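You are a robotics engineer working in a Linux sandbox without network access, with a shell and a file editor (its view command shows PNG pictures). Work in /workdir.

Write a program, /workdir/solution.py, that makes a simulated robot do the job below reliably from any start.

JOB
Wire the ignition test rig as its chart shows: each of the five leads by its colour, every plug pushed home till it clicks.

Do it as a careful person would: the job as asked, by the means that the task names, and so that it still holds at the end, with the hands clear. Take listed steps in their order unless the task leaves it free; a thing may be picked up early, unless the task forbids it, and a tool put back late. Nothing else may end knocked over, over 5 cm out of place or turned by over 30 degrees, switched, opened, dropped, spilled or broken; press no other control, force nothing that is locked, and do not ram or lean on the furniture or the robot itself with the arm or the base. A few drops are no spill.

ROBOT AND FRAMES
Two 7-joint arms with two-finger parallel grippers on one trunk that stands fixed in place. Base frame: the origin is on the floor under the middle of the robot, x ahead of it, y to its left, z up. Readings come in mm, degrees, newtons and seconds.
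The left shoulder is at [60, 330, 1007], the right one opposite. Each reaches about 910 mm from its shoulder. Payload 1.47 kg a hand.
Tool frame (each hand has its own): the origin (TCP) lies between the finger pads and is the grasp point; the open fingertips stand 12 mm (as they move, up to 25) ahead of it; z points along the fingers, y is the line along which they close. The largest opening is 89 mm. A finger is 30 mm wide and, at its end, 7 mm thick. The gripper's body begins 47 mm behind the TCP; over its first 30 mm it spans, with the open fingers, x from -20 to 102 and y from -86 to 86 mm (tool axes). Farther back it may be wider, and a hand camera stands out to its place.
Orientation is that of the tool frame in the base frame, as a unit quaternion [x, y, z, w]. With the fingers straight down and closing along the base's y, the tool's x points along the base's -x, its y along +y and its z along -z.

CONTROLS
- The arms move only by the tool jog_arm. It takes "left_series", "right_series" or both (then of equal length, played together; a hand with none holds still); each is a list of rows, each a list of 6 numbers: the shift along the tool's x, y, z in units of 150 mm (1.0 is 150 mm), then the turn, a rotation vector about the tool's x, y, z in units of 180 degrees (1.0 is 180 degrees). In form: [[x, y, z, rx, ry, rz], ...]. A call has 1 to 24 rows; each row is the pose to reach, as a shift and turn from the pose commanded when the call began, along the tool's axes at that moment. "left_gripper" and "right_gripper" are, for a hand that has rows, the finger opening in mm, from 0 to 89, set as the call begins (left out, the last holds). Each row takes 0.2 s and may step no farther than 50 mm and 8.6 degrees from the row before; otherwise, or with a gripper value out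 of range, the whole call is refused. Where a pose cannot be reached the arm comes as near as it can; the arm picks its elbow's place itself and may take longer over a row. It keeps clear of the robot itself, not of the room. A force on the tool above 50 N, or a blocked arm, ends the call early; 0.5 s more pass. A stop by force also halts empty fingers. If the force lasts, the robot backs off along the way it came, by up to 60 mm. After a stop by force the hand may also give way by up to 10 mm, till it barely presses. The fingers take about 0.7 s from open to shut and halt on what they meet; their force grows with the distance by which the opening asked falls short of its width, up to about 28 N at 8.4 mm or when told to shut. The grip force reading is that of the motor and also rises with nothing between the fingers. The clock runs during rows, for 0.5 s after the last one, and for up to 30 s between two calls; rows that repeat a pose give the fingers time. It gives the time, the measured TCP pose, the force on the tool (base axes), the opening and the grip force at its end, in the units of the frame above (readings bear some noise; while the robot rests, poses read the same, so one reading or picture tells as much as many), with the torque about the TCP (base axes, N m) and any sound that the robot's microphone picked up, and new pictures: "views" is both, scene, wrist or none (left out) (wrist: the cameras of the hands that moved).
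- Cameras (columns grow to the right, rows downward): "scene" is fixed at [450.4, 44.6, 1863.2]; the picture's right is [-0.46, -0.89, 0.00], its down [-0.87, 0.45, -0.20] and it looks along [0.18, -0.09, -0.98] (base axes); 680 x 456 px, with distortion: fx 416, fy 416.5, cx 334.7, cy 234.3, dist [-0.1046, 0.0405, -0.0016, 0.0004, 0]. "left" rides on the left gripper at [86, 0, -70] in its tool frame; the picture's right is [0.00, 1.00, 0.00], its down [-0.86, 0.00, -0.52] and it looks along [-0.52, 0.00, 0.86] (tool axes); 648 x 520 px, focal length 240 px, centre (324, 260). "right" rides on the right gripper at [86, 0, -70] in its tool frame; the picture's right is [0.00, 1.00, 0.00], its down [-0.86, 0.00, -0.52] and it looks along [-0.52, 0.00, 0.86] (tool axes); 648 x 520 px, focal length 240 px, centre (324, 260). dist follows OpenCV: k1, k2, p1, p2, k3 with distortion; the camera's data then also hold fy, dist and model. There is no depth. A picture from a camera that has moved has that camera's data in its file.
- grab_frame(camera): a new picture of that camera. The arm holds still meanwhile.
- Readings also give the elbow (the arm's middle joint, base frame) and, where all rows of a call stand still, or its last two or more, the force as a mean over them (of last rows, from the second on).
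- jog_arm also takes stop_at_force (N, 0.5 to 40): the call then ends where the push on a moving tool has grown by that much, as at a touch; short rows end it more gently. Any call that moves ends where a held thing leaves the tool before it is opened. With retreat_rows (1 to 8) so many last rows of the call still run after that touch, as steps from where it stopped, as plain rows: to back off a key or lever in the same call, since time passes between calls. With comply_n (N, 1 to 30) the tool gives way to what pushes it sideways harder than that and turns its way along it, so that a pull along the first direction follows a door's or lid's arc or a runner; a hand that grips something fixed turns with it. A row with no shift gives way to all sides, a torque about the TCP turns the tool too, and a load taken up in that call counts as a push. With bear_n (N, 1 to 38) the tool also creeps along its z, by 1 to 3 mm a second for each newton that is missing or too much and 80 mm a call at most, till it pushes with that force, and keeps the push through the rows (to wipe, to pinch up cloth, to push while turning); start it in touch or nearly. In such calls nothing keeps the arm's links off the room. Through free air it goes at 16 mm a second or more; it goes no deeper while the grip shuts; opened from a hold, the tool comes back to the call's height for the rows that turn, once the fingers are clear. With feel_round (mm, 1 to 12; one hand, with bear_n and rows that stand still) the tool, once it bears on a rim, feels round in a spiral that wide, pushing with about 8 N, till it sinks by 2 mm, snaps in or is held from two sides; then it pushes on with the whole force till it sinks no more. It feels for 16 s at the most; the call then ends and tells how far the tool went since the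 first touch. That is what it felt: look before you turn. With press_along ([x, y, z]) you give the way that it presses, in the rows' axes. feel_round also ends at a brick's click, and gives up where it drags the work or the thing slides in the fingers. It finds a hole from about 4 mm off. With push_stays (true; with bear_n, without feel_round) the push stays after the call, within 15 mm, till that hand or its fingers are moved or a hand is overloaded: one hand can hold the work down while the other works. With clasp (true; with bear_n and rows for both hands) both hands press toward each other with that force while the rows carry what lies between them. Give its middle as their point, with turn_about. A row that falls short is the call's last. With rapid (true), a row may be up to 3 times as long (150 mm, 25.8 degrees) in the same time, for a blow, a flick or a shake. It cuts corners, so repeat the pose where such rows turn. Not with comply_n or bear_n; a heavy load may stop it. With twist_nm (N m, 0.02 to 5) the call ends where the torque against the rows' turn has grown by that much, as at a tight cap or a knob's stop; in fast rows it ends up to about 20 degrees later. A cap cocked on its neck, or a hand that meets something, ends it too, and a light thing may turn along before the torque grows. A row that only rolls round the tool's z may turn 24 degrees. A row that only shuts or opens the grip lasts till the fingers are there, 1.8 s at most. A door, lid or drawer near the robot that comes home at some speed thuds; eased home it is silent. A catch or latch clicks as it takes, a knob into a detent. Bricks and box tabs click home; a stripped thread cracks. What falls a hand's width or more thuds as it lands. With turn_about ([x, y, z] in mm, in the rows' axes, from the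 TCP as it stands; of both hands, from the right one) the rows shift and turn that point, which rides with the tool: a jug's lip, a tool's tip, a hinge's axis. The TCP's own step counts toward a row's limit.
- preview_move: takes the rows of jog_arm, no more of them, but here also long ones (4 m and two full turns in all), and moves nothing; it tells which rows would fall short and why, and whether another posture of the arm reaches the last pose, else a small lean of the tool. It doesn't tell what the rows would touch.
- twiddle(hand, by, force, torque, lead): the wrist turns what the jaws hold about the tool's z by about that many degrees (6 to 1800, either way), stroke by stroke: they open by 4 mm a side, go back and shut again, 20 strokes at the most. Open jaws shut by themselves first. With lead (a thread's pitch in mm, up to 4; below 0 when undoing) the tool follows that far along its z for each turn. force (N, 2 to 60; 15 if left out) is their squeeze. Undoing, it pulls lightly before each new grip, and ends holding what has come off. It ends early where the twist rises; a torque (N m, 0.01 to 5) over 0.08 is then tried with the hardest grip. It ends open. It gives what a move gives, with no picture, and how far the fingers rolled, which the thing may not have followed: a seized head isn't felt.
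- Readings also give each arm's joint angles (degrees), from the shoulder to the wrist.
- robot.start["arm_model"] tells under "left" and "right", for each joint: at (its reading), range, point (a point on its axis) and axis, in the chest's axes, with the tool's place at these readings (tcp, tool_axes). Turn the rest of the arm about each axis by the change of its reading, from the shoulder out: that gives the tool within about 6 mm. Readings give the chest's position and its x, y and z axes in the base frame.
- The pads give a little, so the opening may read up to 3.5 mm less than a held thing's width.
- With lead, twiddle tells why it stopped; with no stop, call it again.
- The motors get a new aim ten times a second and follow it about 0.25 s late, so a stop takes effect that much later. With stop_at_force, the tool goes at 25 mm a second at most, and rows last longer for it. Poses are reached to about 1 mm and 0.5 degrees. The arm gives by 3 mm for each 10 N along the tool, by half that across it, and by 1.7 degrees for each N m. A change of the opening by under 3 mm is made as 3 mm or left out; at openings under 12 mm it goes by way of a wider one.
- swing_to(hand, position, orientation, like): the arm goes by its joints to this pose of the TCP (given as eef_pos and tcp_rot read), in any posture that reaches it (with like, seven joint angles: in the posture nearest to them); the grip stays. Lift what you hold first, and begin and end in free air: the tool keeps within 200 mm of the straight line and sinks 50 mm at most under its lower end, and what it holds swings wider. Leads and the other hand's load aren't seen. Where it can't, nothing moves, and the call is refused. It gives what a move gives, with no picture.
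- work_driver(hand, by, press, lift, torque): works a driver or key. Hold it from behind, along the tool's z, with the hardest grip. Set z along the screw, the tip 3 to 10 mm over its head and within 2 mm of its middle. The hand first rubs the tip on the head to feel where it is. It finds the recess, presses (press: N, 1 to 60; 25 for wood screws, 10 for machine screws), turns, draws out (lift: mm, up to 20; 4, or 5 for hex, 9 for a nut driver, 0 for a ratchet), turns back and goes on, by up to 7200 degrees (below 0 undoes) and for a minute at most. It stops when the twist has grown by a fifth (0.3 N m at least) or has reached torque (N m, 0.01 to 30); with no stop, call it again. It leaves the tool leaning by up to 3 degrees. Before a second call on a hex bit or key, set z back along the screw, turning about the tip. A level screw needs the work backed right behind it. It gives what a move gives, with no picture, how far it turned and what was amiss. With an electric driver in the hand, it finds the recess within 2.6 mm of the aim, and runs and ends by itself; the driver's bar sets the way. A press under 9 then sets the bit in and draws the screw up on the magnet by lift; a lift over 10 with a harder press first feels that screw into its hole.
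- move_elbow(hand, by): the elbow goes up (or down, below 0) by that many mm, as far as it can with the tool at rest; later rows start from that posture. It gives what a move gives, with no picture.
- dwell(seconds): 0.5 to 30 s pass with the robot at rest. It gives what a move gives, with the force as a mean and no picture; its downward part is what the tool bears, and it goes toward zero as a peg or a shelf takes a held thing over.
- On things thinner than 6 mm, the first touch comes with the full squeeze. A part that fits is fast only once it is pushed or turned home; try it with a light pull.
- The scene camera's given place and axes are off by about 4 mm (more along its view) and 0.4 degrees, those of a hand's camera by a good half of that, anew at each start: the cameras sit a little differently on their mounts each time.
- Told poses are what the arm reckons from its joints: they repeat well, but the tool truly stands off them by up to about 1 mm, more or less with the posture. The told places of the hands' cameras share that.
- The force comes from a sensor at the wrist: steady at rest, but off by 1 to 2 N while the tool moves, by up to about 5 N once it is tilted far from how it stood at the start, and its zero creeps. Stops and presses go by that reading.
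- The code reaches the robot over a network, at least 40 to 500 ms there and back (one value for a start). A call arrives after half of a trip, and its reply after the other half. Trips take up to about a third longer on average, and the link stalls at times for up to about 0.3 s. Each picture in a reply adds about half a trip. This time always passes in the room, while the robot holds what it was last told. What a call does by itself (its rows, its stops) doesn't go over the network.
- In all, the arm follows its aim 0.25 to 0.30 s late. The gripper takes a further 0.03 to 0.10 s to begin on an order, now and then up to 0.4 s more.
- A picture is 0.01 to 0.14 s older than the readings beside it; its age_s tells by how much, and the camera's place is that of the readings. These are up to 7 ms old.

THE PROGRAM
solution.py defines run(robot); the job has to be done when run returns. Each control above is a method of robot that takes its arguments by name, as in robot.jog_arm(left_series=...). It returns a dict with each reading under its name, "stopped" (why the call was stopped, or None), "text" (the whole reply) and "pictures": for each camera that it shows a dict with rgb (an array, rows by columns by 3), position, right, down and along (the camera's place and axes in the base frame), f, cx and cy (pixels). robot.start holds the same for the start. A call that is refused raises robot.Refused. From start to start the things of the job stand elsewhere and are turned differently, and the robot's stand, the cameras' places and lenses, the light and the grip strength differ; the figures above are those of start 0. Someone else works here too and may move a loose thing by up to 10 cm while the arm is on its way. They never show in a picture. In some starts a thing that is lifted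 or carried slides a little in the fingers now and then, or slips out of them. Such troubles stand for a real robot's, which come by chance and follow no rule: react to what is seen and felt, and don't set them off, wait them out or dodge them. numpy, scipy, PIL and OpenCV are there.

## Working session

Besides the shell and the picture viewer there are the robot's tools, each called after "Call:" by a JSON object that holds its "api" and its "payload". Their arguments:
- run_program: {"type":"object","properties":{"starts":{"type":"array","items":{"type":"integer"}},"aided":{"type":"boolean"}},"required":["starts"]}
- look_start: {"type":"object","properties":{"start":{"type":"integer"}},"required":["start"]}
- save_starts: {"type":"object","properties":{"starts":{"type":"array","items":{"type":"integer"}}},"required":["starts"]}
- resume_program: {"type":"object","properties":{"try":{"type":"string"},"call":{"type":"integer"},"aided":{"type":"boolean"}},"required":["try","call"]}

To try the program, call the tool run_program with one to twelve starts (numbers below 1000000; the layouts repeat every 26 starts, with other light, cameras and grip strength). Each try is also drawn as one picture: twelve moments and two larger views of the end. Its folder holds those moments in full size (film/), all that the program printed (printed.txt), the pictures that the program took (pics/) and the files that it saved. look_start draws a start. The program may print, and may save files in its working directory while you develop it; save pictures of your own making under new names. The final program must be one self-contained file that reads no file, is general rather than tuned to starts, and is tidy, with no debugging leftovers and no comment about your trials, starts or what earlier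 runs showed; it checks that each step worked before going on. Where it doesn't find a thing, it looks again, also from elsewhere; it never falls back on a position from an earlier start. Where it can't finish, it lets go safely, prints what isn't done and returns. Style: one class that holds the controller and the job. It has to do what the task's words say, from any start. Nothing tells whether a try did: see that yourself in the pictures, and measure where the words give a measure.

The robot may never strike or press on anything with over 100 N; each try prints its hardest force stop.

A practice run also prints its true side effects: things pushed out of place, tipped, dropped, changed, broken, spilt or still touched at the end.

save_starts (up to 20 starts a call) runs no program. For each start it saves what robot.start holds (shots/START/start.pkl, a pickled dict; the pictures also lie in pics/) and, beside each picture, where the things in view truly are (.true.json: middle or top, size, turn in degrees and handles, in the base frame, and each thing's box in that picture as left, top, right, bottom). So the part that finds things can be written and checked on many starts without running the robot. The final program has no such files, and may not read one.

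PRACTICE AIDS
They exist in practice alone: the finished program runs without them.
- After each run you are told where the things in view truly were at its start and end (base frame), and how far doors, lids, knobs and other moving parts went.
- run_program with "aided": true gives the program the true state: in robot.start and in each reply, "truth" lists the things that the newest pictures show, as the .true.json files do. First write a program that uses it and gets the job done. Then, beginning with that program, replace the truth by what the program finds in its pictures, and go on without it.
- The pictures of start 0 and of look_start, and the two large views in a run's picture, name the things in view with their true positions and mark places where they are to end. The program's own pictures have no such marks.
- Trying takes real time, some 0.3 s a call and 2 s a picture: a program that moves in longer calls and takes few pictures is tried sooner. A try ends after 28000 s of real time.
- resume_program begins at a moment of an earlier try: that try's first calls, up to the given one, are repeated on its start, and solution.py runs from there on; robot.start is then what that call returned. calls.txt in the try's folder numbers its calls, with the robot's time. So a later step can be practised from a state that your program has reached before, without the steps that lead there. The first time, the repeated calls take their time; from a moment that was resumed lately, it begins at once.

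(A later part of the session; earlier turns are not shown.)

```bash
cd /workdir && sed -n 1,330p src/c_job.py
```

```text
class RigWirer:
    """Finds the rig, reads its chart and plugs in the leads, one plug at a time."""

    def __init__(self, robot):
        self.robot = robot
        self.readings = dict(robot.start)
        self.heard = Counter()
        self.rig_yaw = 0.0
        self.origin = {hand: np.zeros(3) for hand in SIDES}
        self.mount = {hand: np.zeros(6) for hand in SIDES}
        self.wrist_yaw = {hand: 0.0 for hand in SIDES}
        self.chart = ()
        self.seated = set()
        self.tops = []
        self.setbacks = []
        self.misses = Counter()
        self.snags = Counter()
        self.relaid = Counter()

    # Moving and looking.

    def rig_axes(self):
        return Rotation.from_euler("z", self.rig_yaw, degrees=True).as_matrix()

    def pose(self, hand):
        place = (self.readings[f"{hand}_eef_pos"] - self.origin[hand]) @ self.rig_axes()
        axes = self.rig_axes().T @ Rotation.from_quat(self.readings[f"{hand}_tcp_rot"]).as_matrix()
        yaw, roll, dip = Rotation.from_matrix(axes @ turned(0).T).as_euler("ZXY", degrees=True)
        return np.array([*place, self.wrist_yaw[hand] + wrap(yaw - self.wrist_yaw[hand]), -dip, roll])

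    def note(self, reply):
        self.readings.update(reply)
        self.heard.update(sound for line in reply["text"].splitlines() if "heard" in line
                          for sound in ("snap", "pop") if sound in line)

    def move(self, paths, grip=None, step=45.0, **options):
        """Lead hands along their paths, and tell whether they got to the end."""
        while True:
            paths = {hand: in_steps(self.pose(hand), path, step) for hand, path in paths.items()}
            count = min(max(map(len, paths.values())), 21)
            goals, call = {}, dict(options)
            for hand, poses in paths.items():
                rows = (poses[:count] + [poses[:count][-1]] * 24)[:count + 2]
                call[f"{hand}_series"] = [as_row(self.pose(hand), pose) for pose in rows]
                if grip is not None:
                    call[f"{hand}_gripper"] = float(grip)
                goals[hand] = rows[-1]
            reply = self.robot.jog_arm(**call)
            self.note(reply)
            self.wrist_yaw.update({hand: goal[3] for hand, goal in goals.items()})
            if reply["stopped"] or any(np.abs(self.pose(hand) - goal).max() > 5 for hand, goal in goals.items()):
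                return False
            paths = {hand: poses[count:] for hand, poses in paths.items() if poses[count:]}
            if not paths:
                return True

    def shift(self, hand, by, **options):
        return self.move({hand: [self.pose(hand) + np.pad(by, (0, 3))]}, **options)

    def set_grip(self, hand, opening):
        self.move({hand: [self.pose(hand)]}, grip=opening)

    def tool_view(self, hand):
        """A new picture of that hand's camera, placed in the tool's frame."""
        self.note(self.robot.grab_frame(camera=hand))
        picture = self.readings["pictures"][hand]
        view = SimpleNamespace(hand=hand, rgb=np.ascontiguousarray(picture["rgb"], np.uint8), f=picture["f"],
                               centre=np.array([picture["cx"], picture["cy"]]) - 0.5,
                               position=CAMERA_PLACE, axes=CAMERA_AXES)
        return remounted(view, self.mount[hand])

    def view(self, hand):
        """A new picture of that hand's camera, placed in the rig's frame."""
        view = self.tool_view(hand)
        pose = self.pose(hand)
        view.position, view.axes = placed(view.position, pose), view.axes @ turned(*pose[3:]).T
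        return view

    def travel(self, paths, grip):
        """Lead empty hands along their paths; if one is held back, open wide to shed any lead and go on."""
        if self.move(paths, grip):
            return True
        self.move({hand: [self.pose(hand)] for hand in paths}, 89)
        return self.move({hand: path[-1:] for hand, path in paths.items()}, grip)

    def look_from(self, pose):
        """Both hands' views, from that pose and its mirror image."""
        self.move(mirrored(pose), grip=89)
        return [self.view(hand) for hand in SIDES]

    def from_shoulder(self, hand, place):
        return self.origin[hand] + self.rig_axes() @ place - SHOULDER * (1, SIDES[hand], 1)

    def spare_reach(self, hand, pose):
        """How much farther than that pose the arm could stretch."""
        axis = self.rig_axes() @ turned(*pose[3:])[:, 2]
        wrist = self.from_shoulder(hand, pose[:3]) - WRIST_BACK * axis
        along = wrist @ axis
        return ARM_SPAN - np.hypot(along, np.linalg.norm(wrist - along * axis) - WRIST_OFFSET)

    def wrist_turn(self, hand, place, yaw):
        """The yaw nearest to that one which this wrist can take, counted the way round that it turns."""
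        x, y, _ = self.from_shoulder(hand, place)
        middle = np.degrees(np.arctan2(y, x)) - self.rig_yaw + WRIST_MIDDLE * SIDES[hand]
        return middle + np.clip(wrap(yaw - middle), -WRIST_SWING, WRIST_SWING)

    def parked(self, hand):
        place = (np.array([400.0, 420.0 * SIDES[hand], 1000.0]) - self.origin[hand]) @ self.rig_axes()
        return np.array([*place, 10.0 * SIDES[hand], 0.0, 0.0])

    def approach(self, hand, path, grip):
        """Lead one hand along a path while the other makes room."""
        return self.travel({other: path if other == hand else [self.parked(other)] for other in SIDES}, grip)

    def spread_elbows(self):
        """Bring both arms into the posture that leaves the wrists the most room to turn."""
        for hand, side in SIDES.items():
            for y in (260.0, 360.0):
                try:
                    self.note(self.robot.swing_to(hand=hand, position=[440.0, side * y, 1030.0],
                                                  orientation=[0.0, 1.0, 0.0, 0.0], like=ELBOW_OUT))
                except self.robot.Refused:
                    continue
                self.wrist_yaw[hand] = 0.0
                break

    # Finding the rig and reading its chart.

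    def find_rig(self):
        for pose in ((480, 170, 930, 0, 25, 0), (440, 250, 970, 0, 30, 0), (500, 130, 900, 0, 20, 0),
                     (400, 170, 930, 0, 30, 0)):
            count, *row = max(match_socket_row(view, find_dots(view.rgb)) for view in self.look_from(pose))
            if count > 6:
                self.origin = {hand: np.array(row[:3]) - (0, 0, SOCKET_Z) for hand in SIDES}
                self.rig_yaw = row[3]
                return True
        return False

    def calibrate(self):
        """Fit the rig's place and the cameras' seats to close views of the sockets."""
        views = []
        for pose in ((-150, 170, 190, 0, 20, 0), (-75, 215, 100, 8, 22, 0), (-120, 150, 115, 40, 0, 0),
                     (-100, 230, 105, 85, 0, 0), (-130, 190, 130, 5, 0, 0)):
            views += self.look_from(pose)
        dots = [np.vstack([find_dots(view.rgb), (-99, -99)]) for view in views]
        spread = np.array([20, 20, 20, 2] + 2 * [0.6, 0.6, 0.6, 1.5, 1.5, 2, 0.25, 0.25, 0.25])

        def of_hand(fit, hand):
            return fit[4:13] if hand == "left" else fit[13:]

        def expected(fit, view):
            own = of_hand(fit, view.hand)
            sockets = fit[:3] + own[:3] + (0, 0, SOCKET_Z) + SOCKET_Y[:, None] * heading(fit[3] + 90)
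            return project(remounted(view, own[3:]), sockets)

        def misfit(fit, pairs):
            errors = [(expected(fit, view)[sockets] - pixels).ravel() / 0.3 for view, sockets, pixels in pairs]
            return np.concatenate([*errors, fit / spread])

        fit = np.zeros(len(spread))
        for tolerance in (9, 5, 2.5, 1.5):
            pairs = []
            for view, found in zip(views, dots):
                apart = np.linalg.norm(expected(fit, view)[:, None] - found, axis=2)
                sockets = np.flatnonzero(apart.min(axis=1) < tolerance)
                pairs.append((view, sockets, found[apart[sockets].argmin(axis=1)]))
            fit = optimize.least_squares(misfit, fit, loss="soft_l1", args=(pairs,)).x
        self.fit = (fit, [len(p[1]) for p in pairs], np.sqrt(np.mean(misfit(fit, pairs)[:-22] ** 2)) * 0.3)
        if any(sum(len(sockets) for view, sockets, _ in pairs if view.hand == hand) < 10 for hand in SIDES):
            return False
        for hand in SIDES:
            self.origin[hand] = self.origin[hand] + self.rig_axes() @ (fit[:3] + of_hand(fit, hand)[:3])
            self.mount[hand] = of_hand(fit, hand)[3:]
        self.rig_yaw += fit[3]
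        return True

    def read_chart(self):
        votes = Counter()
        for pose in ((-80, 130, 360, 0, 55, 0), (-120, 160, 340, 0, 60, 0), (-60, 130, 330, 0, 62, 0)):
            for view in self.look_from(pose):
                votes += read_terminals(view.rgb)
            for colours, count in votes.most_common(1):
                if count >= 6 and count > 0.7 * sum(votes.values()):
                    self.chart = colours
                    return True
        return False

    # Finding the loose plugs.

    def obstacles(self, *sockets):
        return np.array([*RIG_BOXES, *map(seated_box, self.seated.union(sockets))])

    def map_area(self, hand, area, cell, boxes):
        """What that hand's camera shows of an area, apart from what its fingers and those boxes hide."""
        top = top_view(self.view(hand), area, cell)
        for box in boxes:
            hide(top, corners(box))
        for side in SIDES.values():
            finger = finger_points(self.readings[f"{hand}_opening"], side)
            hide(top, placed(finger[finger[:, 2] > -21], self.pose(hand)))
        separate_colours(top)
        return top

    def sockets(self, colour, seated=False):
        return [socket for socket, name in enumerate(self.chart)
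                if name == colour and (socket in self.seated) == seated]

    def lead_length(self, colour):
        return np.ptp(SOCKET_Y[[name == colour for name in self.chart]]) + LEAD_SLACK

    def setbacks_at(self, plug):
        return [setback for setback in self.setbacks
                if setback.colour == plug.colour and distance(setback.middle, plug.middle) < 25]

    def survey(self, pose):
        """The loose plugs that the two cameras see from that pose."""
        self.travel(mirrored(pose), 24)
        self.tops = [self.map_area(hand, np.clip(BENCH, (-np.inf, low), (np.inf, high)), 1.25, self.obstacles())
                     for hand, low, high in (("left", -90, np.inf), ("right", -np.inf, 90))]
        plugs = []
        for colour in COLOURS:
            found = []
            for plug in sorted((plug for top in self.tops for plug in find_lying_plugs(top, colour)),
                               key=lambda plug: 0.06 * len(self.setbacks_at(plug)) - plug.quality):
                if all(distance(plug.middle, other.middle) > 14 for other in found):
                    found.append(plug)
            found = found[:len(self.sockets(colour))]
            for plug in found:
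                plug.partner = next((other for other in found if other is not plug), None)
            plugs += found
        return plugs

    # Choosing the next step.

    def grasp(self, hand, plug, grip, boxes, spare):
        """The best stance for that hand to take a lying plug at that place along it, or None."""
        yaw = self.wrist_turn(hand, plug.middle, plug.yaw)
        for lean, opening, cost in STANCES:
            lowest = (opening / 2 + FINGER_THICKNESS) * abs(np.sin(np.radians(lean)))
            held = np.array([grip, 0.0, FINGER_TIP - (PLUG_RADIUS - lowest) / np.cos(np.radians(lean))])
            pose = holding(held, plug.middle, yaw, lean)
            reach = self.spare_reach(hand, pose)
            if reach > 6 * spare and room(placed(hand_points(opening), pose), boxes) > spare:
                cost += (yaw / 130) ** 2 + 0.4 * abs(wrap(yaw - plug.yaw)) + 2 * ramp(reach, 35, 10)
                return SimpleNamespace(hand=hand, pose=pose, held=held, opening=opening, cost=cost)
        return None

    def best_grasp(self, hand, plug, boxes, spare):
        """The grasp that best keeps clear of other leads and of what went wrong before, or None."""
        grasps = []
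        for grip, cost in GRIPS:
            grasp = self.grasp(hand, plug, grip, boxes, spare)
            if grasp:
                first, grasp.between, second = clutter(plug, grip)
                grasp.beside = max(first, second)
                grasp.cost += cost + 14 * ramp(grasp.between, 12, 40)
                grasp.cost += sum(2.5 * ramp(part, 10, 40) + part / 50 for part in (first, second))
                grasp.cost += sum(setback.cost + (setback.hand == hand) + 5 * (setback.grip == grip)
                                  for setback in self.setbacks_at(plug))
                grasps.append(grasp)
        return min(grasps, key=lambda grasp: grasp.cost, default=None)

    def hardship(self, plug, boxes, hands=tuple(SIDES)):
        """What it costs to take a plug with the best of those hands."""
        grasps = [self.grasp(hand, plug, USUAL_HOLD[0], boxes, 2.5) for hand in hands]
        return min([grasp.cost for grasp in grasps if grasp] + [25.0])

    def roll_for(self, hand, socket):
        """The least roll about the plug with which that hand reaches a socket, or None."""
        rolls = (-SIDES[hand] * angle for angle in (0, 10, 20, 30))
        return next((roll for roll in rolls if self.spare_reach(hand, holding(USUAL_HOLD, seat(socket), 0, roll)) > 12),
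                    None)

    def takers(self, socket):
        return [hand for hand in SIDES if self.roll_for(hand, socket) is not None]

    def effort(self, hand, plug, socket, boxes):
        """What it costs that hand to take a plug and bring it to the socket, or to the other hand."""
        grasp, roll = self.best_grasp(hand, plug, boxes, 2.5), self.roll_for(hand, socket)
        return grasp.cost + (7.0 if roll is None else abs(roll) / 20) if grasp else np.inf

    def clear_spot(self, hand, colour, socket, near):
        """How to lay a plug, not far from the pose `near`, so that it is easy to take to its socket."""
        spots, boxes, takers = bench_spots(), self.obstacles(), self.takers(socket)
        costs = 200 * crowding(self.tops, colour, spots) + [distance(spot, near) / 30 for spot in spots]
        best = SimpleNamespace(middle=near[:3], yaw=near[3], cost=np.inf)
        for k, turn in product(np.argsort(costs), (0, 30, -30, 60, -60, 90, -90)):
            if costs[k] + abs(turn) / 25 < best.cost:
                plug = SimpleNamespace(middle=spots[k], yaw=self.wrist_turn(hand, spots[k], near[3] + turn))
                plug.cost = costs[k] + abs(plug.yaw - near[3]) / 25 + self.hardship(plug, boxes, takers)
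                if plug.cost < best.cost and self.grasp(hand, plug, USUAL_HOLD[0], boxes, 2.5):
                    best = plug
        return best

    def hoist(self, hand, colour, socket):
        """A path for the hand that lifts a lead off the others and, on the way to that socket, lays
        its far end along the bench's front edge; with the cost of taking it from there."""
        length, boxes = self.lead_length(colour), self.obstacles(socket)
        last = next(other for other, name in enumerate(self.chart) if name == colour and other != socket)
        takers = self.takers(last)
        spots = bench_spots()
        ways = [SimpleNamespace(path=[], cost=np.inf)]
        for spot, crowd in zip(spots, crowding(self.tops, colour, spots)):
            aside = SOCKET_Y[socket] - spot[1]
            if spot[0] > BENCH[0, 0] + 95 or not 120 < length - np.hypot(spot[0] - CARRY_X, aside) < 220:
                continue
            path = [np.array([spot[0], spot[1] + np.sign(aside) * along, length - along, 0, pitch, 0])
                    for along, pitch in ((-70, 60), (abs(aside) - 40, 30))]
            if self.spare_reach(hand, path[0]) > 20:
                plug = SimpleNamespace(middle=spot, yaw=-90 * np.sign(aside))
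                cost = 80 * crowd + self.hardship(plug, boxes, takers)
                cost += abs(spot[0] - BENCH[0, 0] - 65) / 20 + abs(spot[1] - SOCKET_Y[last]) / 150
                ways.append(SimpleNamespace(path=path, cost=cost))
        return min(ways, key=lambda way: way.cost)

    def harm(self, plug, socket, plugs):
        """What it costs the other leads when that plug goes next; leads close to the rig go first."""
        sockets = self.sockets(plug.colour)
        others = [other for other in plugs if other.colour != plug.colour]
        cost = sum(self.hardship(other, self.obstacles(socket)) - self.hardship(other, self.obstacles())
                   for other in others if other.middle[0] > -130)
        if len(sockets) == 2:
            high, low = SOCKET_Y[sockets]
            cost += 8 if plug.partner else 14
            cost += 1.5 * sum(low - 25 < other.middle[1] < high + 25 and other.middle[0] > -190 for other in others)
        nearest = max(other.middle[0] for other in (plug, plug.partner) if other)
        return cost - 0.03 * nearest - 8 * ramp(nearest, -75, -25)
```

```bash
cd /workdir && sed -n 330,640p src/c_job.py; cat src/z_dev.py
```

```text
    def sequel(self, plug, socket):
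        """What it costs later when a lead's first plug goes straight to that socket.

        A lead that is folded far back hooks round the leads that lie on it.
        """
        last = next(other for other in self.sockets(plug.colour) if other != socket)
        cost = 18 * ramp((plug.middle[1] - SOCKET_Y[socket]) * np.sign(last - socket), 115, 230)
        if plug.partner is None:
            return cost
        after = self.obstacles(socket)
        moved = dragged(plug.partner, seat(socket) - (60, 0, 0), self.lead_length(plug.colour) - 50)
        if moved:
            return cost + 2 + 80 * crowding(self.tops, plug.colour, moved.middle[None])[0] + self.hardship(moved, after)
        return cost + min([self.effort(hand, plug.partner, last, after) for hand in SIDES] + [30.0])

    def plans(self, plugs):
        """Every way to bring a loose plug to its socket or to a better place, with its cost."""
        for plug in plugs:
            colour, sockets = plug.colour, self.sockets(plug.colour)
            if plug.partner:
                socket = sockets[0 if plug.middle[1] > plug.partner.middle[1] else 1]
            else:
                socket = min(sockets, key=lambda socket: abs(SOCKET_Y[socket] - plug.middle[1]))
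            cost = self.harm(plug, socket, plugs)
            if len(sockets) == 1:
                yield SimpleNamespace(plug=plug, hand=None, cost=cost + 15 + 4 * self.relaid[colour])
            cost += 20 * max(0.62 - plug.quality, 0) + 10 * self.snags[colour]
            later = self.sequel(plug, socket) if len(sockets) == 2 else 0.0
            for hand in SIDES:
                plan = dict(plug=plug, hand=hand, socket=socket)
                own = cost + self.effort(hand, plug, socket, self.obstacles()) + 4 * self.misses[hand, socket]
                if own < np.inf:
                    yield SimpleNamespace(**plan, path=[], cost=own + later)
                if own < np.inf and later > 10:
                    way = self.hoist(hand, colour, socket)
                    yield SimpleNamespace(**plan, path=way.path, cost=own + 10 + way.cost)

    # Taking a plug from the bench.

    def hover(self, hand, plug):
        """Look at a plug from just above it; gives it as it lies now, with the way to take it."""
        for _ in range(3):
            grasp = self.best_grasp(hand, plug, self.obstacles(), 1.5)
            if grasp is None:
                break
            above = advanced(grasp.pose, -78)
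            if not self.approach(hand, [advanced(above, -40), above], grasp.opening):
                break
            area = np.clip(plug.middle[:2] + np.array([[-75.0], [75.0]]), *BENCH)
            seen = fit_lying_plug(self.map_area(hand, area, 0.8, self.obstacles()), plug.colour, *plug.middle[:2])
            if seen.quality < 0.45:
                break
            if distance(seen.middle, plug.middle) < 8 and abs(wrap(seen.yaw - plug.yaw)) < 20:
                return seen, self.best_grasp(hand, seen, self.obstacles(), 1.5)
            plug = seen
        return plug, None

    def close_on(self, grasp, flatten):
        """Come down over a plug and grip it; gives where its middle is in the tool, or None.

        The fingers stop short of the bench where a lead lies there, or to press the plug flat.
        """
        hand = grasp.hand
        short = (flatten or grasp.beside > 12) and grasp.pose[5] == 0
        descent = [advanced(grasp.pose, depth) for depth in (range(-7, -3) if short else range(-4, 4))]
        for _ in range(2 * self.move({hand: [advanced(grasp.pose, -60), advanced(grasp.pose, -20)]}, grasp.opening)):
            touched = not self.move({hand: descent}, step=4, stop_at_force=2.5)
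            if self.pose(hand)[2] < grasp.pose[2] + 5.5:
                self.move({hand: [advanced(self.pose(hand), -0.4 * touched)]})
                self.set_grip(hand, 0)
                if abs(self.readings[f"{hand}_opening"] - 2 * PLUG_RADIUS) > 1.2:
                    break
                if flatten and short:
                    self.move({hand: [advanced(self.pose(hand), 12)]}, step=1, stop_at_force=20)
                gap = self.pose(hand)[2] - grasp.pose[2]
                return grasp.held + (0, 0, 0.4 if touched and gap < 2.4 else gap)
        self.let_go(hand, grasp.opening)
        return None

    def pick_up(self, hand, plug, flatten):
        """Take a lying plug; gives where its middle is in the tool, or None."""
        plug, grasp = self.hover(hand, plug)
        covered = bool(grasp) and grasp.between > 25 and not self.setbacks_at(plug)
        held = self.close_on(grasp, flatten) if grasp and not covered else None
        if held is None:
            self.setbacks.append(SimpleNamespace(colour=plug.colour, middle=plug.middle, hand=hand,
                                                 grip=grasp and grasp.held[0], cost=10 if covered else 2))
        return held

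    def lift_path(self, hand):
        """A way up that first draws the pin out from under any lead across it."""
        start = advanced(self.pose(hand), -3)
        back = advanced(start, -6) - np.pad(22 * heading(start[3]), (0, 3))
        low = back if room(placed(hand_points(2 * PLUG_RADIUS + 4), back), self.obstacles()) > 1 else start
        return [start, low, advanced(low, low[2] - CARRY_Z - USUAL_HOLD[2])]

    # Bringing a plug home.

    def let_go(self, hand, opening=22):
        """Open, rise clear, and open wide so that any lead that clings to a finger drops."""
        self.set_grip(hand, opening)
        pose = self.pose(hand)
        pose[0] -= 3 * (pose[0] > -30 and abs(pose[3]) < 10)
        self.move({hand: [pose, advanced(pose, min(pose[2] - 115, 0))]}, step=25)
        self.set_grip(hand, 89)

    def has_plug(self, hand):
        return self.readings[f"{hand}_opening"] > PLUG_RADIUS

    def carry(self, hand, path):
        """Lead a held plug along a path, no farther than its lead lets it go."""
        return self.has_plug(hand) and self.move({hand: path}, step=25, stop_at_force=6) and self.has_plug(hand)

    def put_down(self, hand, held, spot):
        pose = holding(held, spot.middle, spot.yaw)
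        if not self.carry(hand, [advanced(pose, PLUG_RADIUS - CARRY_Z), advanced(pose, -8)]):
            pose = self.pose(hand)
            pose[2:] = held[2] + PLUG_RADIUS, pose[3], 0, 0
        if self.has_plug(hand):
            self.move({hand: [advanced(pose, depth) for depth in range(-6, 4)]}, step=5, stop_at_force=3)

    def press(self, hand, tip, rock=0.0):
        """Push a held plug firmly toward the rig, rocking it about its tip by so many degrees."""
        start = self.pose(hand)
        path = [holding(tip, placed(tip, start) + (step * (0.7 if rock else 1.5), 0, 0), start[3], start[5],
                        start[4] + rock * np.sin(step * np.pi / 4)) for step in range(1, 22 if not rock else 43)]
        borne = np.linalg.norm(self.readings[f"{hand}_wrist_force"])
        self.move({hand: path}, stop_at_force=float(np.clip(PUSH - borne, 12, PUSH)))

    def push_home(self, hand, colour, held, socket, roll):
        """Push the held plug into a socket, and tell whether it clicked."""
        tip, tilt, touch = held, 0.0, None
        clicks = self.heard["snap"]

        def at(depth):
            return holding(tip, np.array([depth, SOCKET_Y[socket], SOCKET_Z]), 0, roll, -tilt)

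        def depth():
            return placed(tip, self.pose(hand))[0]

        def clicked():
            return self.heard["snap"] > clicks

        for attempt in range(3):
            view = self.tool_view(hand)
            marks = sight_held_plug(view, colour, held)
            seen, sure = held_tilt(view, marks, held)
            seen *= (sure and abs(seen) > 2.5, sure, not sure)[attempt]
            tip = held_middle(view, marks, held, seen, touch) + PIN_TIP * plug_axes(seen)[0]
            for tilt in np.linspace(seen, 0, 9):
                home = at(PIN_TIP - BARREL_END)
                if self.spare_reach(hand, home) > 10 and room(placed(hand_points(13), home), RIG_BOXES) > 1:
                    break
            if abs(seen - tilt) > 5:
                continue
            if not (self.carry(hand, [at(-8)]) and self.carry(hand, [at(-6)])):
                break
            self.move({hand: [at(10)]}, step=1.5, stop_at_force=6)
            on_face = depth() < 3.5 and not clicked()
            if on_face and attempt == 0:
                touch = self.pose(hand)
            else:
                if on_face:
                    self.move({hand: [self.pose(hand)]}, bear_n=10, feel_round=5,
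                              press_along=plug_axes(tilt)[0].tolist())
                if self.has_plug(hand):
                    self.press(hand, tip)
                if self.has_plug(hand) and not clicked() and depth() > 3.5:
                    self.press(hand, tip, rock=3.5)
                if clicked():
                    return True
            self.shift(hand, (-depth() - 9, 0, 0), step=4)
            if not self.has_plug(hand):
                break
        return False

    def deliver(self, hand, colour, held, socket, path):
        """Carry a held plug along a path and on into its socket, or else lay it down again."""
        roll = self.roll_for(hand, socket) if REAR_HOLD[0] <= held[0] <= USUAL_HOLD[0] else None
        front = np.array([CARRY_X, SOCKET_Y[socket], CARRY_Z])
        near = self.pose(hand) if path[-1][2] < 2 * CARRY_Z else holding(held, front, 0)
        if roll is not None:
            path = path + [holding(held, place, 0, roll)
                           for place in (front, seat(socket) + (-36, 0, 6), seat(socket) - (24, 0, 0))]
        if not self.carry(hand, path):
            self.snags[colour] += self.has_plug(hand)
        elif roll is not None and self.push_home(hand, colour, held, socket, roll):
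            self.seated.add(socket)
            self.snags[colour] = 0
        elif roll is not None:
            self.misses[hand, socket] += 1
            self.carry(hand, [holding(held, front, 0, roll)])
        if socket not in self.seated and self.has_plug(hand):
            self.put_down(hand, held, self.clear_spot(hand, colour, socket, near))
        self.let_go(hand)

    def carry_out(self, plan):
        hand = plan.hand
        held = self.pick_up(hand, plan.plug, any(self.misses[other, plan.socket] for other in SIDES))
        if held is None:
            return
        path = self.lift_path(hand)
        if plan.path:
            path += [np.array([min(path[-1][0], CARRY_X), path[-1][1], 200, 0, 0, 0]), *plan.path]
        self.deliver(hand, plan.plug.colour, held, plan.socket, path)

    # Plugs that are in their sockets.

    def take_seated(self, socket):
        """Close the nearer hand where that socket's plug should be; gives the hand, or None if it can't."""
        hand = max(SIDES, key=lambda hand: self.spare_reach(hand, holding(REAR_HOLD, seat(socket), 0)))
        pose = holding(REAR_HOLD, seat(socket), 0, self.roll_for(hand, socket) or 0)
        if self.approach(hand, [advanced(pose, -110), advanced(pose, -30)], 22):
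            self.move({hand: [pose]}, step=5, stop_at_force=4)
            if self.pose(hand)[2] < pose[2] + 4:
                self.set_grip(hand, 0)
                return hand
        self.let_go(hand)
        return None

    def check_seats(self):
        """Look at the sockets, and feel for and push any plug that is not both known and seen to be home."""
        gaps = np.full(len(self.chart), np.inf)
        for pose in ((-50, 240, 170, 5, 0, 0), (-50, 110, 170, 5, 0, 0)):
            self.travel(mirrored(pose), 89)
            for hand, side in SIDES.items():
                area = np.array([[-110, side * pose[1] - 170], [90, side * pose[1] + 170]])
                top = self.map_area(hand, area, 1.0, [])
                gaps = np.minimum(gaps, [gap_at(top, colour, socket) for socket, colour in enumerate(self.chart)])
        for socket, gap in enumerate(gaps):
            doubtful = gap >= 3 if socket in self.seated else gap < np.inf
            hand = self.take_seated(socket) if doubtful else None
            if hand:
                self.seated.discard(socket)
                if self.has_plug(hand):
                    self.push_on(hand, socket, gap)
                self.let_go(hand)

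    def push_on(self, hand, socket, gap):
        """Push home a held plug that stands in its socket, short of home by about that gap."""
        clicks = self.heard["snap"]
        for rock in (0.0, 3.5):
            self.press(hand, REAR_HOLD + (PIN_TIP - min(gap, 14)) * plug_axes(0)[0], rock)
            if self.heard["snap"] > clicks or gap < 3:
                break
        self.seated.add(socket)

    def lay_anew(self, colour):
        """Unplug a lead's seated end, lift the lead off the others and lay its loose end on a clear spot."""
        socket, = self.sockets(colour, seated=True)
        self.relaid[colour] += 1
        self.snags[colour] = 0
        hand = self.take_seated(socket)
        if hand is None:
            return
        if self.has_plug(hand) and not self.shift(hand, (-30, 0, 0), step=3, stop_at_force=25):
            self.let_go(hand)
            return
        self.seated.remove(socket)
        front = holding(REAR_HOLD, np.array([CARRY_X, SOCKET_Y[socket], CARRY_Z]), 0)
        self.deliver(hand, colour, REAR_HOLD, socket, [front, *self.hoist(hand, colour, socket).path])

    # The job.

    def wire(self):
        idle, pops = 0, 0
        for _ in range(50):
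            if len(self.seated) == len(self.chart) or self.heard["pop"] > pops or idle == len(STATIONS):
                self.check_seats()
                pops = self.heard["pop"]
                if len(self.seated) == len(self.chart):
                    return
            plugs = self.survey(STATIONS[idle % len(STATIONS)])
            plan = min(self.plans(plugs), key=lambda plan: plan.cost, default=None)
            idle = 0 if plan else idle + 1
            begun = [colour for colour in COLOURS if len(self.sockets(colour)) == 1]
            if plan and plan.hand:
                self.carry_out(plan)
            elif plan:
                self.lay_anew(plan.plug.colour)
            elif idle > len(STATIONS) and begun:
                self.lay_anew(min(begun, key=self.relaid.__getitem__))
                idle = 0
            elif idle > 2 * len(STATIONS):
                return

    def do_job(self):
        self.spread_elbows()
        if not (self.find_rig() and self.calibrate()):
            print("Not done: the rig's sockets were not found, so no lead is plugged in.")
        elif not self.read_chart():
            print("Not done: the chart could not be read, so no lead is plugged in.")
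        else:
            self.wire()
            for socket, colour in enumerate(self.chart):
                if socket not in self.seated:
                    print(f"Not done: no {colour} plug is home in socket {socket + 1} from the left.")
        self.move({hand: [self.parked(hand)] for hand in SIDES})


def run(robot):
    RigWirer(robot).do_job()


# ---- development harness ----
import functools, traceback, time, pickle
np.set_printoptions(precision=1, suppress=True, linewidth=200)
_LOG = None
_N = [0, 0]
def _log(*a):
    _LOG.write('  ' * _N[1] + ' '.join(str(x) for x in a) + '\n'); _LOG.flush()
def _f(v):
    if isinstance(v, SimpleNamespace):
        if hasattr(v, 'quality'): return f"{v.colour}({v.middle[0]:.0f},{v.middle[1]:.0f},{v.yaw:.0f} q{v.quality:.2f} c{np.round(clutter(v,-6)).astype(int).tolist()})"
        return '{' + ' '.join(f'{k}={_f(x)}' for k, x in vars(v).items() if k not in ('rgb', 'top')) + '}'
    if isinstance(v, (list, tuple)): return '[' + ' '.join(map(_f, v)) + ']'
    if isinstance(v, float): return f'{v:.1f}'
    return str(v)
class _Robot:
    def __init__(s, r): s.r = r; s.start = r.start; s.Refused = r.Refused; s.w = None
    def __getattr__(s, name):
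        fn = getattr(s.r, name)
        def call(**k):
            _N[0] += 1
            r = fn(**k)
            if name == 'grab_frame': _log(f'#{_N[0]} pic', k['camera']); return r
            hands = [h for h in SIDES if h + '_series' in k or k.get('hand') == h]
            opts = {a: b for a, b in k.items() if 'series' not in a and a not in ('like', 'orientation', 'position')}
            ex = [l[:170] for l in r['text'].split('\n') if not any(w in l for w in ('eef_pos', 'tcp_rot', 'joint angles', 'joints allow', 'elbow:', 'chest', 'clock', 'opening:', 'grip_force', 'wrist_force', 'torque:', 'mean force', 'as much as was asked'))]
            old = s.w.readings; s.w.readings = {**old, **r}
            txt = ' | '.join(f"{h[0]} {s.w.pose(h)} F{r[h+'_wrist_force']} o{r[h+'_opening']}" for h in hands)
            s.w.readings = old
            _log(f'#{_N[0]} t{r["clock"]:.0f}', txt, ' '.join(f'{a[-7:]}={b}' for a, b in opts.items()), ex or '')
            return r
        return call
def _wrap(name):
    fn = getattr(RigWirer, name)
    @functools.wraps(fn)
    def g(self, *a, **k):
        _log('>', name, _f(a)); _N[1] += 1
        try: r = fn(self, *a, **k)
        finally: _N[1] -= 1
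        _log('<', name, _f(r), *( [self.fit, self.origin, self.rig_yaw] if name == 'calibrate' and hasattr(self, 'fit') else []))
        if name == 'survey': _log('= seated', sorted(self.seated))
        return r
    setattr(RigWirer, name, g)
for _n in ('find_rig calibrate read_chart survey hover pick_up put_down push_home carry_out close_on push_on deliver take_seated check_seats lay_anew').split():
    if hasattr(RigWirer, _n): _wrap(_n)
def _trace(name):
    fn = globals()[name]
    def g(*a):
        r = fn(*a)
        if name != 'gap_at' or r < 99: _log('~', name, _f(a[1:] if name == 'gap_at' else a[3:]), _f(r))
        return r
    globals()[name] = g
for _n in ('held_tilt', 'held_middle', 'gap_at'): _trace(_n)
def run(robot):
    global _LOG
    _LOG = open('log.txt', 'w'); r = _Robot(robot); w = RigWirer(r); r.w = w
    try: w.do_job()
    except Exception: _log(traceback.format_exc()); print(traceback.format_exc()[-600:])
    print('seated', len(w.seated))
```

```bash
cd /workdir && ls runs | tail -12; cat lg.py | head -30; for r in runs/015_*; do echo $r; grep -n "pop" $r/log.txt | cut -c1-260; done
```

```text
011_start25
011_start3
012_start3
013_start3
014_start1
014_start2
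014_start3
014_start6
015_start2
015_start7
015_start8
015_start9
import sys,re
run,a,b=sys.argv[1],int(sys.argv[2]),int(sys.argv[3]); n=0
for l in open(f'/workdir/runs/{run}/log.txt'):
    m=re.search(r'#(\d+) ',l)
    if m: n=int(m[1])
    s=re.sub(r' +',' ',l.strip())
    if a<=n<=b and not re.match(r'(> (hover|pick_up|close_on|survey|deliver|push_home|comb)|< (pick_up|deliver|carry_out|put_down|comb)|= |#\d+ pic)',s):
        s=re.sub(r"'stops so far[^']*',? ?",'',s).replace('gripper=','g').replace('t_force=','f').replace(' []','')
        s=re.sub(r'\{hand=.*','',s) if s.startswith('< hover') else s
        print(s[:int(sys.argv[4]) if len(sys.argv)>4 else 200])
runs/015_start2
323:  #174 t351 r [ -57.5 -171.2   56.    -0.    -0.1   -0.1] F[0.7, 0.3, 0.5] o13.0 t_force=25 ['heard: pop']
runs/015_start7
328:  #180 t409 l [-58.3 306.9  55.5  -0.2  -0.1  -0.1] F[-0.4, -0.1, -0.1] o12.8 t_force=25 ['heard: pop']
510:  #266 t658 r [-57.5 -79.5  55.   -0.   -0.1   0.1] F[-0.5, -0.8, -0.1] o12.8 t_force=25 ['heard: pop']
runs/015_start8
runs/015_start9
```

```bash
cd /workdir && cat summ.py; python3 summ.py '015_*' -b | cut -c1-220 | head -90
```

```text
import sys,re,glob
def summ(path,full=False,brief=False):
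    L=open(path+'/log.txt').read().split('\n'); out=[]; cur=None; t=0; n=0; seated=''
    for l in L:
        s=l.strip()
        m=re.match(r'#(\d+) t(\d+)',s)
        if m: t=int(m[2]); n=int(m[1])
        if s.startswith('> carry_out'):
            m=re.search(r'plug=(\w+\(.*?\)) hand=(\w+) socket=(\d+) path=(\[.?)',s)
            cur=[f"#{n} {m[1]} {m[2][0]}>{m[3]}"+(' HOIST' if m[4]!='[]' else '')]; out.append(cur); continue
        if s.startswith('> lay_anew') or s.startswith('> check_seats'): cur=[f'#{n} '+s[2:].upper()]; out.append(cur); continue
        if re.match('< (carry_out|lay_anew|check_seats)',s): cur=None; continue
        if cur is None:
            if s.startswith('< survey') and (full or s=='< survey []'): out.append([s[:330]])
            elif any(k in s for k in('heard','stopped','short','Trace','Error','File')): out.append([s[:200]])
            continue
        if s.startswith('< hover'):
            m=re.search(r'(q[\d.]+\??) c\[.*?\].*?(pose=\[(.*?)\] held=\[(.*?)\].*between=(\S+) beside=([\d.]+)|None)',s)
            if m[2]=='None': cur.append('H:'+m[1]+' FAIL')
            else:
                lean=float(m[3].split()[-1]); g=float(m[4].split()[0]); cl=[round(float(m[5])),round(float(m[6]))]
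                cur.append('H:'+m[1]+(f' L{lean:.0f}' if lean else '')+(f' G{g:.0f}' if g!=-6 else '')+(f' c{cl}' if max(cl)>12 else ''))
        elif s.startswith('> comb'): cur.append('COMB')
        elif s.startswith('< close_on'): cur.append('NOGRIP' if 'None' in s else 'z'+s[:-1].split()[-1])
        elif s.startswith('~ held_tilt'): cur.append('t'+s[12:].replace('[','').replace(']','').replace(' True','').replace(' False','X').strip())
        elif s.startswith('> put_down'): cur.append('DOWN')
        elif s.startswith('> take_seated'): cur.append('TAKE'+s[14:])
        elif s.startswith('< push_home'): cur.append('OK' if 'True' in s else 'MISS')
        elif any(k in s for k in('Trace','Error','File')): cur.append(s)
        elif m:
            if 'l_round' in s: cur.append('feel')
            if 'left the tool' in s: cur.append('LOST')
            if 'pop' in s: cur.append('POP')
            if 'thud' in s: cur.append('THUD')
            if 'short' in s: cur.append(f'SHORT#{n}')
            if 'gripper=0.0' in s and not re.search(r' o1[23]\.',s): cur.append(re.search(r' o[\d.]+',s)[0])
            if 'stopped' in s and 'left the tool' not in s and 'l_round' not in s: cur.append('STOP('+s[s.index('stopped'):][:60]+')')
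    print('==',path.split('/')[-1],'t',t,'|',open(path+'/printed.txt').read().strip().split('\n')[-1][:80])
    for c in out:
        txt=' '.join(c)
        plain=txt.endswith('OK') and len(c)==5 and not any(k in txt for k in('HOIST',' G')) or (len(c)==1 and 'CHECK' in txt)
        if not(brief and plain): print(' ',txt)
if __name__=='__main__':
    for a in sys.argv[1:]:
        if a[0]=='-': continue
        for p in sorted(glob.glob(f'/workdir/runs/{a}')): summ(p,'-f' in sys.argv,'-b' in sys.argv)
== 015_start2 t 788 | seated 10
  #24 yellow(-49,216,86 q0.85 c[0, 11, 98]) l>0 H:q0.89 L-5 c[3, 107] NOGRIP
  #71 yellow(-49,217,88 q0.84 c[0, 5, 101]) l>0 H:q0.88 L-5 G13 z20.6 DOWN
  #141 blue(-69,192,-136 q0.50 c[60, 58, 0]) r>3 H:q0.57 G21 c[0, 24]  o6.8 NOGRIP
  #153 blue(-59,206,54 q0.66 c[0, 40, 59]) l>3 H:q0.88 c[2, 151] z22.8 DOWN
  #168 LAY_ANEW [BLUE] TAKE[7] POP t-2.5X t-2.2X feel OK
  #198 blue(-152,98,46 q0.85 c[79, 5, 0]) l>3 H:q0.88 G-13 c[2, 76] z22.8 t-0.3 OK
  #216 yellow(-147,257,118 q0.83 c[0, 0, 0]) l>0 HOIST H:q0.89 z19.1 t2.2 OK
  #236 yellow(-222,119,-55 q0.86 c[0, 0, 0]) l>2 H:q0.88 z19.1 t3.0 t0.7 feel OK
  #261 red(-112,-9,-77 q0.82 c[0, 0, 0]) r>9 H:q0.84 z19.1 t-0.8 t-0.8 feel OK
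  #286 red(-129,84,85 q0.69 c[133, 52, 0]) l>6 H:q0.66 G21 c[16, 97] z22.3 DOWN
  #301 red(-161,87,104 q0.83 c[80, 0, 0]) l>6 H:q0.76 G13 z19.1 DOWN
== 015_start7 t 785 | seated 10
  #61 yellow(-77,301,95 q0.77 c[6, 3, 0]) l>0 H:q0.88 c[0, 123] z22.7 t-3.2 t-3.2 feel OK
  #87 yellow(-84,-0,-62 q0.86 c[0, 0, 0]) r>2 H:q0.88 z19.1 DOWN
  #216 red(-63,398,83 q0.84 c[0, 0, 0]) l>6 HOIST H:q0.88 z19.1 t-0.1 OK
  #236 red(-181,248,75 q0.85 c[34, 0, 0]) r>9 SHORT#239 SHORT#241 H:q0.85 FAIL
  #242 red(-181,247,75 q0.84 c[37, 0, 0]) r>9 SHORT#245 SHORT#247 H:q0.84 FAIL
  #248 red(-181,249,75 q0.85 c[33, 0, 0]) r>9 SHORT#251 SHORT#253 H:q0.85 FAIL
  #254 red(-181,248,75 q0.85 c[34, 0, 0]) r>9 SHORT#257 SHORT#259 H:q0.85 FAIL
== 015_start8 t 576 | seated 10
  #60 green(-4,-416,-74 q0.77 c[0, 0, 0]) r>5 HOIST H:q0.86 z19.1 t2.5 OK
  #135 red(-149,-198,-95 q0.78 c[0, 0, 0]) r>9 H:q0.84 z19.1 t2.9 SHORT#146 SHORT#147 SHORT#148 OK
  #153 red(-147,81,85 q0.76 c[0, 74, 67]) l>6 H:q0.83 G13 c[12, 130] z22.8 DOWN
  #187 black(-81,-277,-88 q0.68 c[0, 0, 54]) r>8 H:q0.84 G21 c[3, 92] z22. DOWN
  #220 black(-107,219,93 q0.76 c[0, 0, 0]) l>4 H:q0.85 z19.1 t0.0 t0.4 feel OK
== 015_start9 t 509 | seated 10
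  #132 yellow(-28,381,89 q0.83 c[7, 0, 0]) l>0 HOIST H:q0.90 z19.1 t1.7 OK
```

```bash
cd /workdir && python3 summ.py '015_start2' | cut -c1-200; ls runs/015_start2; grep -n "gap_at" runs/015_start2/log.txt | tail -40 | awk '{print $4,$5,$6}' | tr '\n' ';'; echo; tail -5 runs/015_start2/printed.txt | cut -c1-600
```

```text
== 015_start2 t 788 | seated 10
  #24 yellow(-49,216,86 q0.85 c[0, 11, 98]) l>0 H:q0.89 L-5 c[3, 107] NOGRIP
  #35 black(-227,-106,-90 q0.81 c[0, 0, 0]) r>8 H:q0.84 z19.1 t-1.1 OK
  #53 black(-223,195,92 q0.83 c[0, 0, 0]) l>4 H:q0.86 z19.1 t-0.3 OK
  #71 yellow(-49,217,88 q0.84 c[0, 5, 101]) l>0 H:q0.88 L-5 G13 z20.6 DOWN
  #86 blue(-190,-287,-99 q0.83 c[0, 0, 0]) r>7 H:q0.86 z19.1 t0.2 OK
  #105 green(-59,100,65 q0.82 c[0, 4, 0]) l>1 H:q0.88 L-5 z20.6 t1.8 OK
  #123 green(-112,-176,-84 q0.82 c[0, 0, 0]) r>5 H:q0.87 c[0, 17] z23.1 t0.6 OK
  #141 blue(-69,192,-136 q0.50 c[60, 58, 0]) r>3 H:q0.57 G21 c[0, 24]  o6.8 NOGRIP
  #153 blue(-59,206,54 q0.66 c[0, 40, 59]) l>3 H:q0.88 c[2, 151] z22.8 DOWN
  #168 LAY_ANEW [BLUE] TAKE[7] POP t-2.5X t-2.2X feel OK
  #191 CHECK_SEATS []
  #198 blue(-152,98,46 q0.85 c[79, 5, 0]) l>3 H:q0.88 G-13 c[2, 76] z22.8 t-0.3 OK
  #216 yellow(-147,257,118 q0.83 c[0, 0, 0]) l>0 HOIST H:q0.89 z19.1 t2.2 OK
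  #236 yellow(-222,119,-55 q0.86 c[0, 0, 0]) l>2 H:q0.88 z19.1 t3.0 t0.7 feel OK
  #261 red(-112,-9,-77 q0.82 c[0, 0, 0]) r>9 H:q0.84 z19.1 t-0.8 t-0.8 feel OK
  #286 red(-129,84,85 q0.69 c[133, 52, 0]) l>6 H:q0.66 G21 c[16, 97] z22.3 DOWN
  #301 red(-161,87,104 q0.83 c[80, 0, 0]) l>6 H:q0.76 G13 z19.1 DOWN
  #316 red(-190,79,117 q0.84 c[0, 0, 0]) l>6 H:q0.86 z19.1 t2.6 OK
  #334 CHECK_SEATS []
calls.txt
film
film.png
log.txt
pics
printed.txt
solution.py
[green 1] 2.0;[blue 7] -1.0;[black 8] 0.0;[green 1] 2.0;[black 4] -1.0;[green 5] -1.0;[green 5] -1.0;[blue 7] -2.0;[yellow 0] -2.0;[green 1] 2.0;[yellow 2] -2.0;[blue 3] -1.0;[blue 7] -2.0;[black 8] -1.0;[red 9] -1.0;[green 1] 2.0;[yellow 2] -2.0;[blue 3] -1.0;[black 4] 0.0;[green 5] -1.0;[green 5] -1.0;[red 6] 0.0;[blue 7] -1.0;
seated 10
```

```bash
cd /workdir && python3 lg.py 015_start2 105 168 210
```

```text
#105 t214 l [-149.9 189.8 240.1 4.9 0. 0.1] F[-0.2, 0.1, -0.1] o24.5 | r [-150.2 -190. 239.5 -5.3 0.2 0.2] F[0.0, 0.4, 0.4] o24.5 g24.0 g24.0
< survey [red(-95,436,86 q0.86 c[0, 0, 0]) red(-125,-8,-92 q0.81 c[0, 18, 119]) yellow(-179,251,87 q0.85 c[0, 0, 0]) yellow(-72,-109,-73 q0.83 c[0, 0, 0]) green(-59,100,65 q0.82 c[0, 4, 0]) green(-107,-343,-89 
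> carry_out [{plug=green(-59,100,65 q0.82 c[0, 4, 0]) hand=left socket=1 path=[] cost=15.7}]
#108 t218 l [-70.2 98.2 104.8 65.2 -0.4 -4.8] F[-0.1, 0.2, 0.2] o19.1 | r [-224.3 -383.3 261.3 -9.5 -0.1 -0.2] F[0.4, -0.2, -0.1] o19.1 g19.0 g19.0
< hover [green(-59,101,65 q0.88 c[0, 0, 0]) 
#110 t220 l [-64.5 96. 46.1 65. 0.2 -5.3] F[-0.6, -0.2, 0.6] o19.1 g19.0
#111 t223 l [-63.2 95.4 26.2 64.7 0.1 -4.7] F[-0.2, 0.1, 0.8] o19.1 f2.5
#112 t224 l [-63.2 95.4 26.2 64.7 0.2 -4.8] F[-0.1, -0.1, 0.6] o19.1
#113 t225 l [-63.2 95.4 26.2 64.7 0.2 -4.8] F[-0.1, -0.2, 0.6] o13.0 g0.0
< close_on [-6. 0. 20.6]
#114 t239 l [-45.4 215.9 56.5 0.1 -0.1 -0.2] F[0.0, 0.1, 0.1] o13.0 f6
~ held_tilt [1.8 True]
~ held_middle [0.0 None] [-6.9 -0. 20.6]
#116 t240 l [-43.3 215.2 57.9 0.2 -0.1 -0.2] F[-0.3, -0.1, 0.6] o13.0 f6
#117 t242 l [-42.8 214.8 57.9 -0.3 0.2 0.3] F[-0.1, 0.0, 0.3] o13.0 f6
#118 t245 l [-28.8 214.9 56.7 -0. -0.1 0. ] F[-2.0, -0.5, 0.3] o13.0 f6
#119 t248 l [-19. 214.8 56.4 -0.1 -0.8 0.2] F[-0.8, -0.2, -0.8] o13.0 f20.916733334400035 ['heard: snap']
< push_home True
#120 t250 l [-18.7 215. 56.8 -0.1 -0.3 -0. ] F[-0.1, 0.0, 0.3] o21.6 g22.0
#121 t252 l [-21.8 215.3 114.5 -0.1 -0.1 -0. ] F[-0.4, -0.3, 0.3] o21.6
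#122 t253 l [-21.8 215.3 114.4 -0.1 -0.2 -0. ] F[-0.5, -0.3, 0.4] o88.6 g89.0
#123 t255 l [-150. 189.4 239.9 5.2 0.1 0.2] F[-0.2, -0.4, 0.3] o24.5 | r [-150.2 -190.1 240.2 -5.2 0.2 0. ] F[0.2, 0.4, 0.0] o24.5 g24.0 g24.0
< survey [red(-95,436,86 q0.86 c[0, 0, 0]) yellow(-194,252,93 q0.85 c[0, 0, 0]) yellow(-89,-117,-68 q0.84 c[3, 0, 0]) green(-112,-176,-84 q0.82 c[0, 0, 0]) blue(-59,202,-124 q0.46 c[0, 45, 3])]
> carry_out [{plug=green(-112,-176,-84 q0.82 c[0, 0, 0]) hand=right socket=5 path=[] cost=3.8}]
#126 t260 l [-224.3 457.2 259. 10.1 0.1 -0.4] F[-0.5, 0.3, 0.2] o24.5 | r [-113.7 -169.6 103. -83.8 -0. -0.5] F[0.4, 0.3, 0.3] o24.5 g24.0 g24.0
< hover [green(-112,-176,-85 q0.87 c[0, 0, 17]) 
#128 t261 r [-112.6 -170.6 44.7 -84.9 0. 0.2] F[0.4, 0.4, 0.4] o24.5 g24.0
#129 t264 r [-112.4 -170.5 29.5 -84.9 0. 0.2] F[0.2, 0.2, 0.3] o24.1 f2.5
#130 t265 r [-112.5 -170.5 29.5 -84.9 0. 0.2] F[0.2, 0.2, 0.3] o24.1
#131 t266 r [-112.4 -170.5 29.6 -84.9 0. 0.2] F[0.3, 0.2, 0.1] o13.0 g0.0
< close_on [-6. 0. 23.1]
#132 t279 r [-44.7 -16. 59.9 -0.3 -0.2 -0.1] F[0.3, 0.3, 0.0] o13.0 f6
~ held_tilt [0.6 True]
~ held_middle [0.0 None] [-7. 0. 23.1]
#134 t281 r [-43.6 -16.3 59.9 0.1 0. 0.5] F[0.2, -0.1, -0.2] o13.0 f6
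#135 t282 r [-42.1 -15.9 60.1 0.1 0.3 -0.3] F[0.2, 0.3, -0.2] o13.0 f6
#136 t285 r [-29.1 -16. 59.7 0.1 -0.3 -0.1] F[2.8, 0.8, -0.6] o13.0 f6
#137 t288 r [-20.4 -15.8 59.3 0.2 -1. -0.5] F[-0.2, 0.0, -0.6] o13.0 f20.0267862505363 ['heard: snap']
< push_home True
#138 t290 r [-20.5 -15.9 59.3 0.2 -0.8 0. ] F[0.3, 0.2, 0.0] o21.6 g22.0
#139 t292 r [-22.4 -15.3 115.6 0.2 -0.3 -0.2] F[0.5, 0.1, 0.2] o21.6
#140 t293 r [-22.4 -15.4 115.6 0.2 -0.3 -0.2] F[0.4, 0.0, 0.1] o88.9 g89.0
#141 t296 l [-150.3 189.1 240.6 5. -0.1 0.1] F[-0.5, 0.0, 0.3] o24.5 | r [-150.4 -190.6 239.7 -5. -0.1 -0. ] F[0.2, 0.7, 0.2] o23.8 g24.0 g24.0
< survey [red(-94,437,86 q0.87 c[0, 0, 0]) red(-109,-8,-74 q0.80 c[133, 81, 101]) yellow(-70,-112,-73 q0.85 c[0, 0, 0]) yellow(-178,254,92 q0.85 c[0, 0, 0]) blue(-69,192,-136 q0.50 c[60, 58, 0])]
> carry_out [{plug=blue(-69,192,-136 q0.50 c[60, 58, 0]) hand=right socket=3 path=[] cost=15.7}]
#144 t301 l [-223.7 457.3 257.7 9.8 0.1 -0.1] F[0.0, -0.2, 0.9] o24.5 | r [ -83.1 177.7 103.3 -136.1 0.1 -0. ] F[0.3, 0.3, 0.2] o23.8 g24.0 g24.0
< hover [blue(-66,195,-119 q0.57 c[93, 72, 0]) 
#146 t303 r [ -76. 176.5 45.5 -119.1 -0.2 -0.1] F[0.5, 0.3, 0.3] o23.8 g24.0
#147 t306 r [ -74.9 177.5 29.5 -119.1 0.1 0.4] F[0.9, 0.8, 1.4] o23.8 f2.5
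#148 t307 r [ -75. 177.5 29.5 -119.1 0.1 0.4] F[0.8, 0.6, 1.5] o23.8
#149 t308 r [ -75. 177.5 29.4 -119.2 0.1 0.4] F[0.0, 0.3, 0.2] o6.8 g0.0
#150 t310 r [ -75. 177.5 29.4 -119.2 0.1 0.4] F[0.3, 0.7, 0.2] o24.1 g24.0
#151 t312 r [ -75.8 178.1 115.2 -119.1 0.1 0.4] F[0.1, 0.5, 0.3] o24.1
#152 t314 r [ -75.7 178.1 115.1 -119.1 0.1 0.4] F[0.4, 0.4, 0.2] o88.9 g89.0
< close_on None
#153 t317 l [-149.4 190.2 240.9 5.2 -0. -0.1] F[-0.3, -0.2, 0.5] o24.5 | r [-149. -191.3 239.3 -4.9 -0.2 0.3] F[0.5, 0.1, 0.1] o24.5 g24.0 g24.0
< survey [red(-94,437,85 q0.86 c[0, 0, 0]) red(-110,-8,-75 q0.80 c[144, 89, 92]) yellow(-177,255,94 q0.85 c[0, 0, 0]) yellow(-69,-112,-73 q0.85 c[0, 0, 0]) blue(-59,206,54 q0.66 c[0, 40, 59])]
> carry_out [{plug=blue(-59,206,54 q0.66 c[0, 40, 59]) hand=left socket=3 path=[] cost=12.6}]
#156 t321 l [-71.5 189.6 103.4 54.3 0.1 -0.1] F[-0.3, 0.2, 0.5] o24.5 | r [-224.6 -382.3 261.6 -9.9 -0.1 -0.2] F[0.4, 0.2, -0.1] o24.5 g24.0 g24.0
< hover [blue(-59,207,54 q0.88 c[0, 2, 151]) 
#158 t323 l [-61.8 202.2 44.8 53.7 -0.1 0.2] F[-0.5, -0.1, 0.3] o24.5 g24.0
#159 t325 l [-62.1 201.9 29.2 53.7 0. 0.3] F[0.0, 0.2, 0.8] o24.5 f2.5
#160 t326 l [-62.1 202. 29.3 53.7 0. 0.3] F[0.0, 0.1, 0.8] o24.5
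#161 t328 l [-62.1 202. 29.3 54.3 0. 0.3] F[-0.3, 0.2, 0.4] o13.0 g0.0
< close_on [-6. 0. 22.8]
#162 t330 l [-68.8 191.2 39.2 54.6 0.5 -0. ] F[2.1, 2.0, 0.8] o13.0 f6
> put_down [left [-6. 0. 22.8] {middle=[-163. 325. 6.5] yaw=54.3 cost=6.0}]
#163 t331 l [-75.5 202.9 46.4 54.4 0.6 -0.4] F[0.0, 0.2, 0.2] o13.0 f6
#164 t333 l [-74.4 202.6 34.7 54.4 0.1 -0.1] F[1.4, 0.5, 1.4] o13.0 f3
#165 t335 l [-75.4 203.4 34.9 54.4 0.1 -0.1] F[-0.1, 0.4, 0.3] o22.0 g22.0
#166 t337 l [-75.5 203.1 114.8 54.4 0.1 -0.1] F[-0.3, 0.0, 0.6] o22.0
#167 t338 l [-75.5 203.1 114.7 54.4 0.1 -0.1] F[-0.3, 0.2, 0.4] o88.9 g89.0
#168 t340 l [-150. 190. 240.2 5.2 0.2 -0.1] F[-0.2, 0.0, 0.7] o23.8 | r [-150.3 -189.9 240. -5. 0.2 0.1] F[0.5, 0.7, 0.1] o24.5 g24.0 g24.0
```

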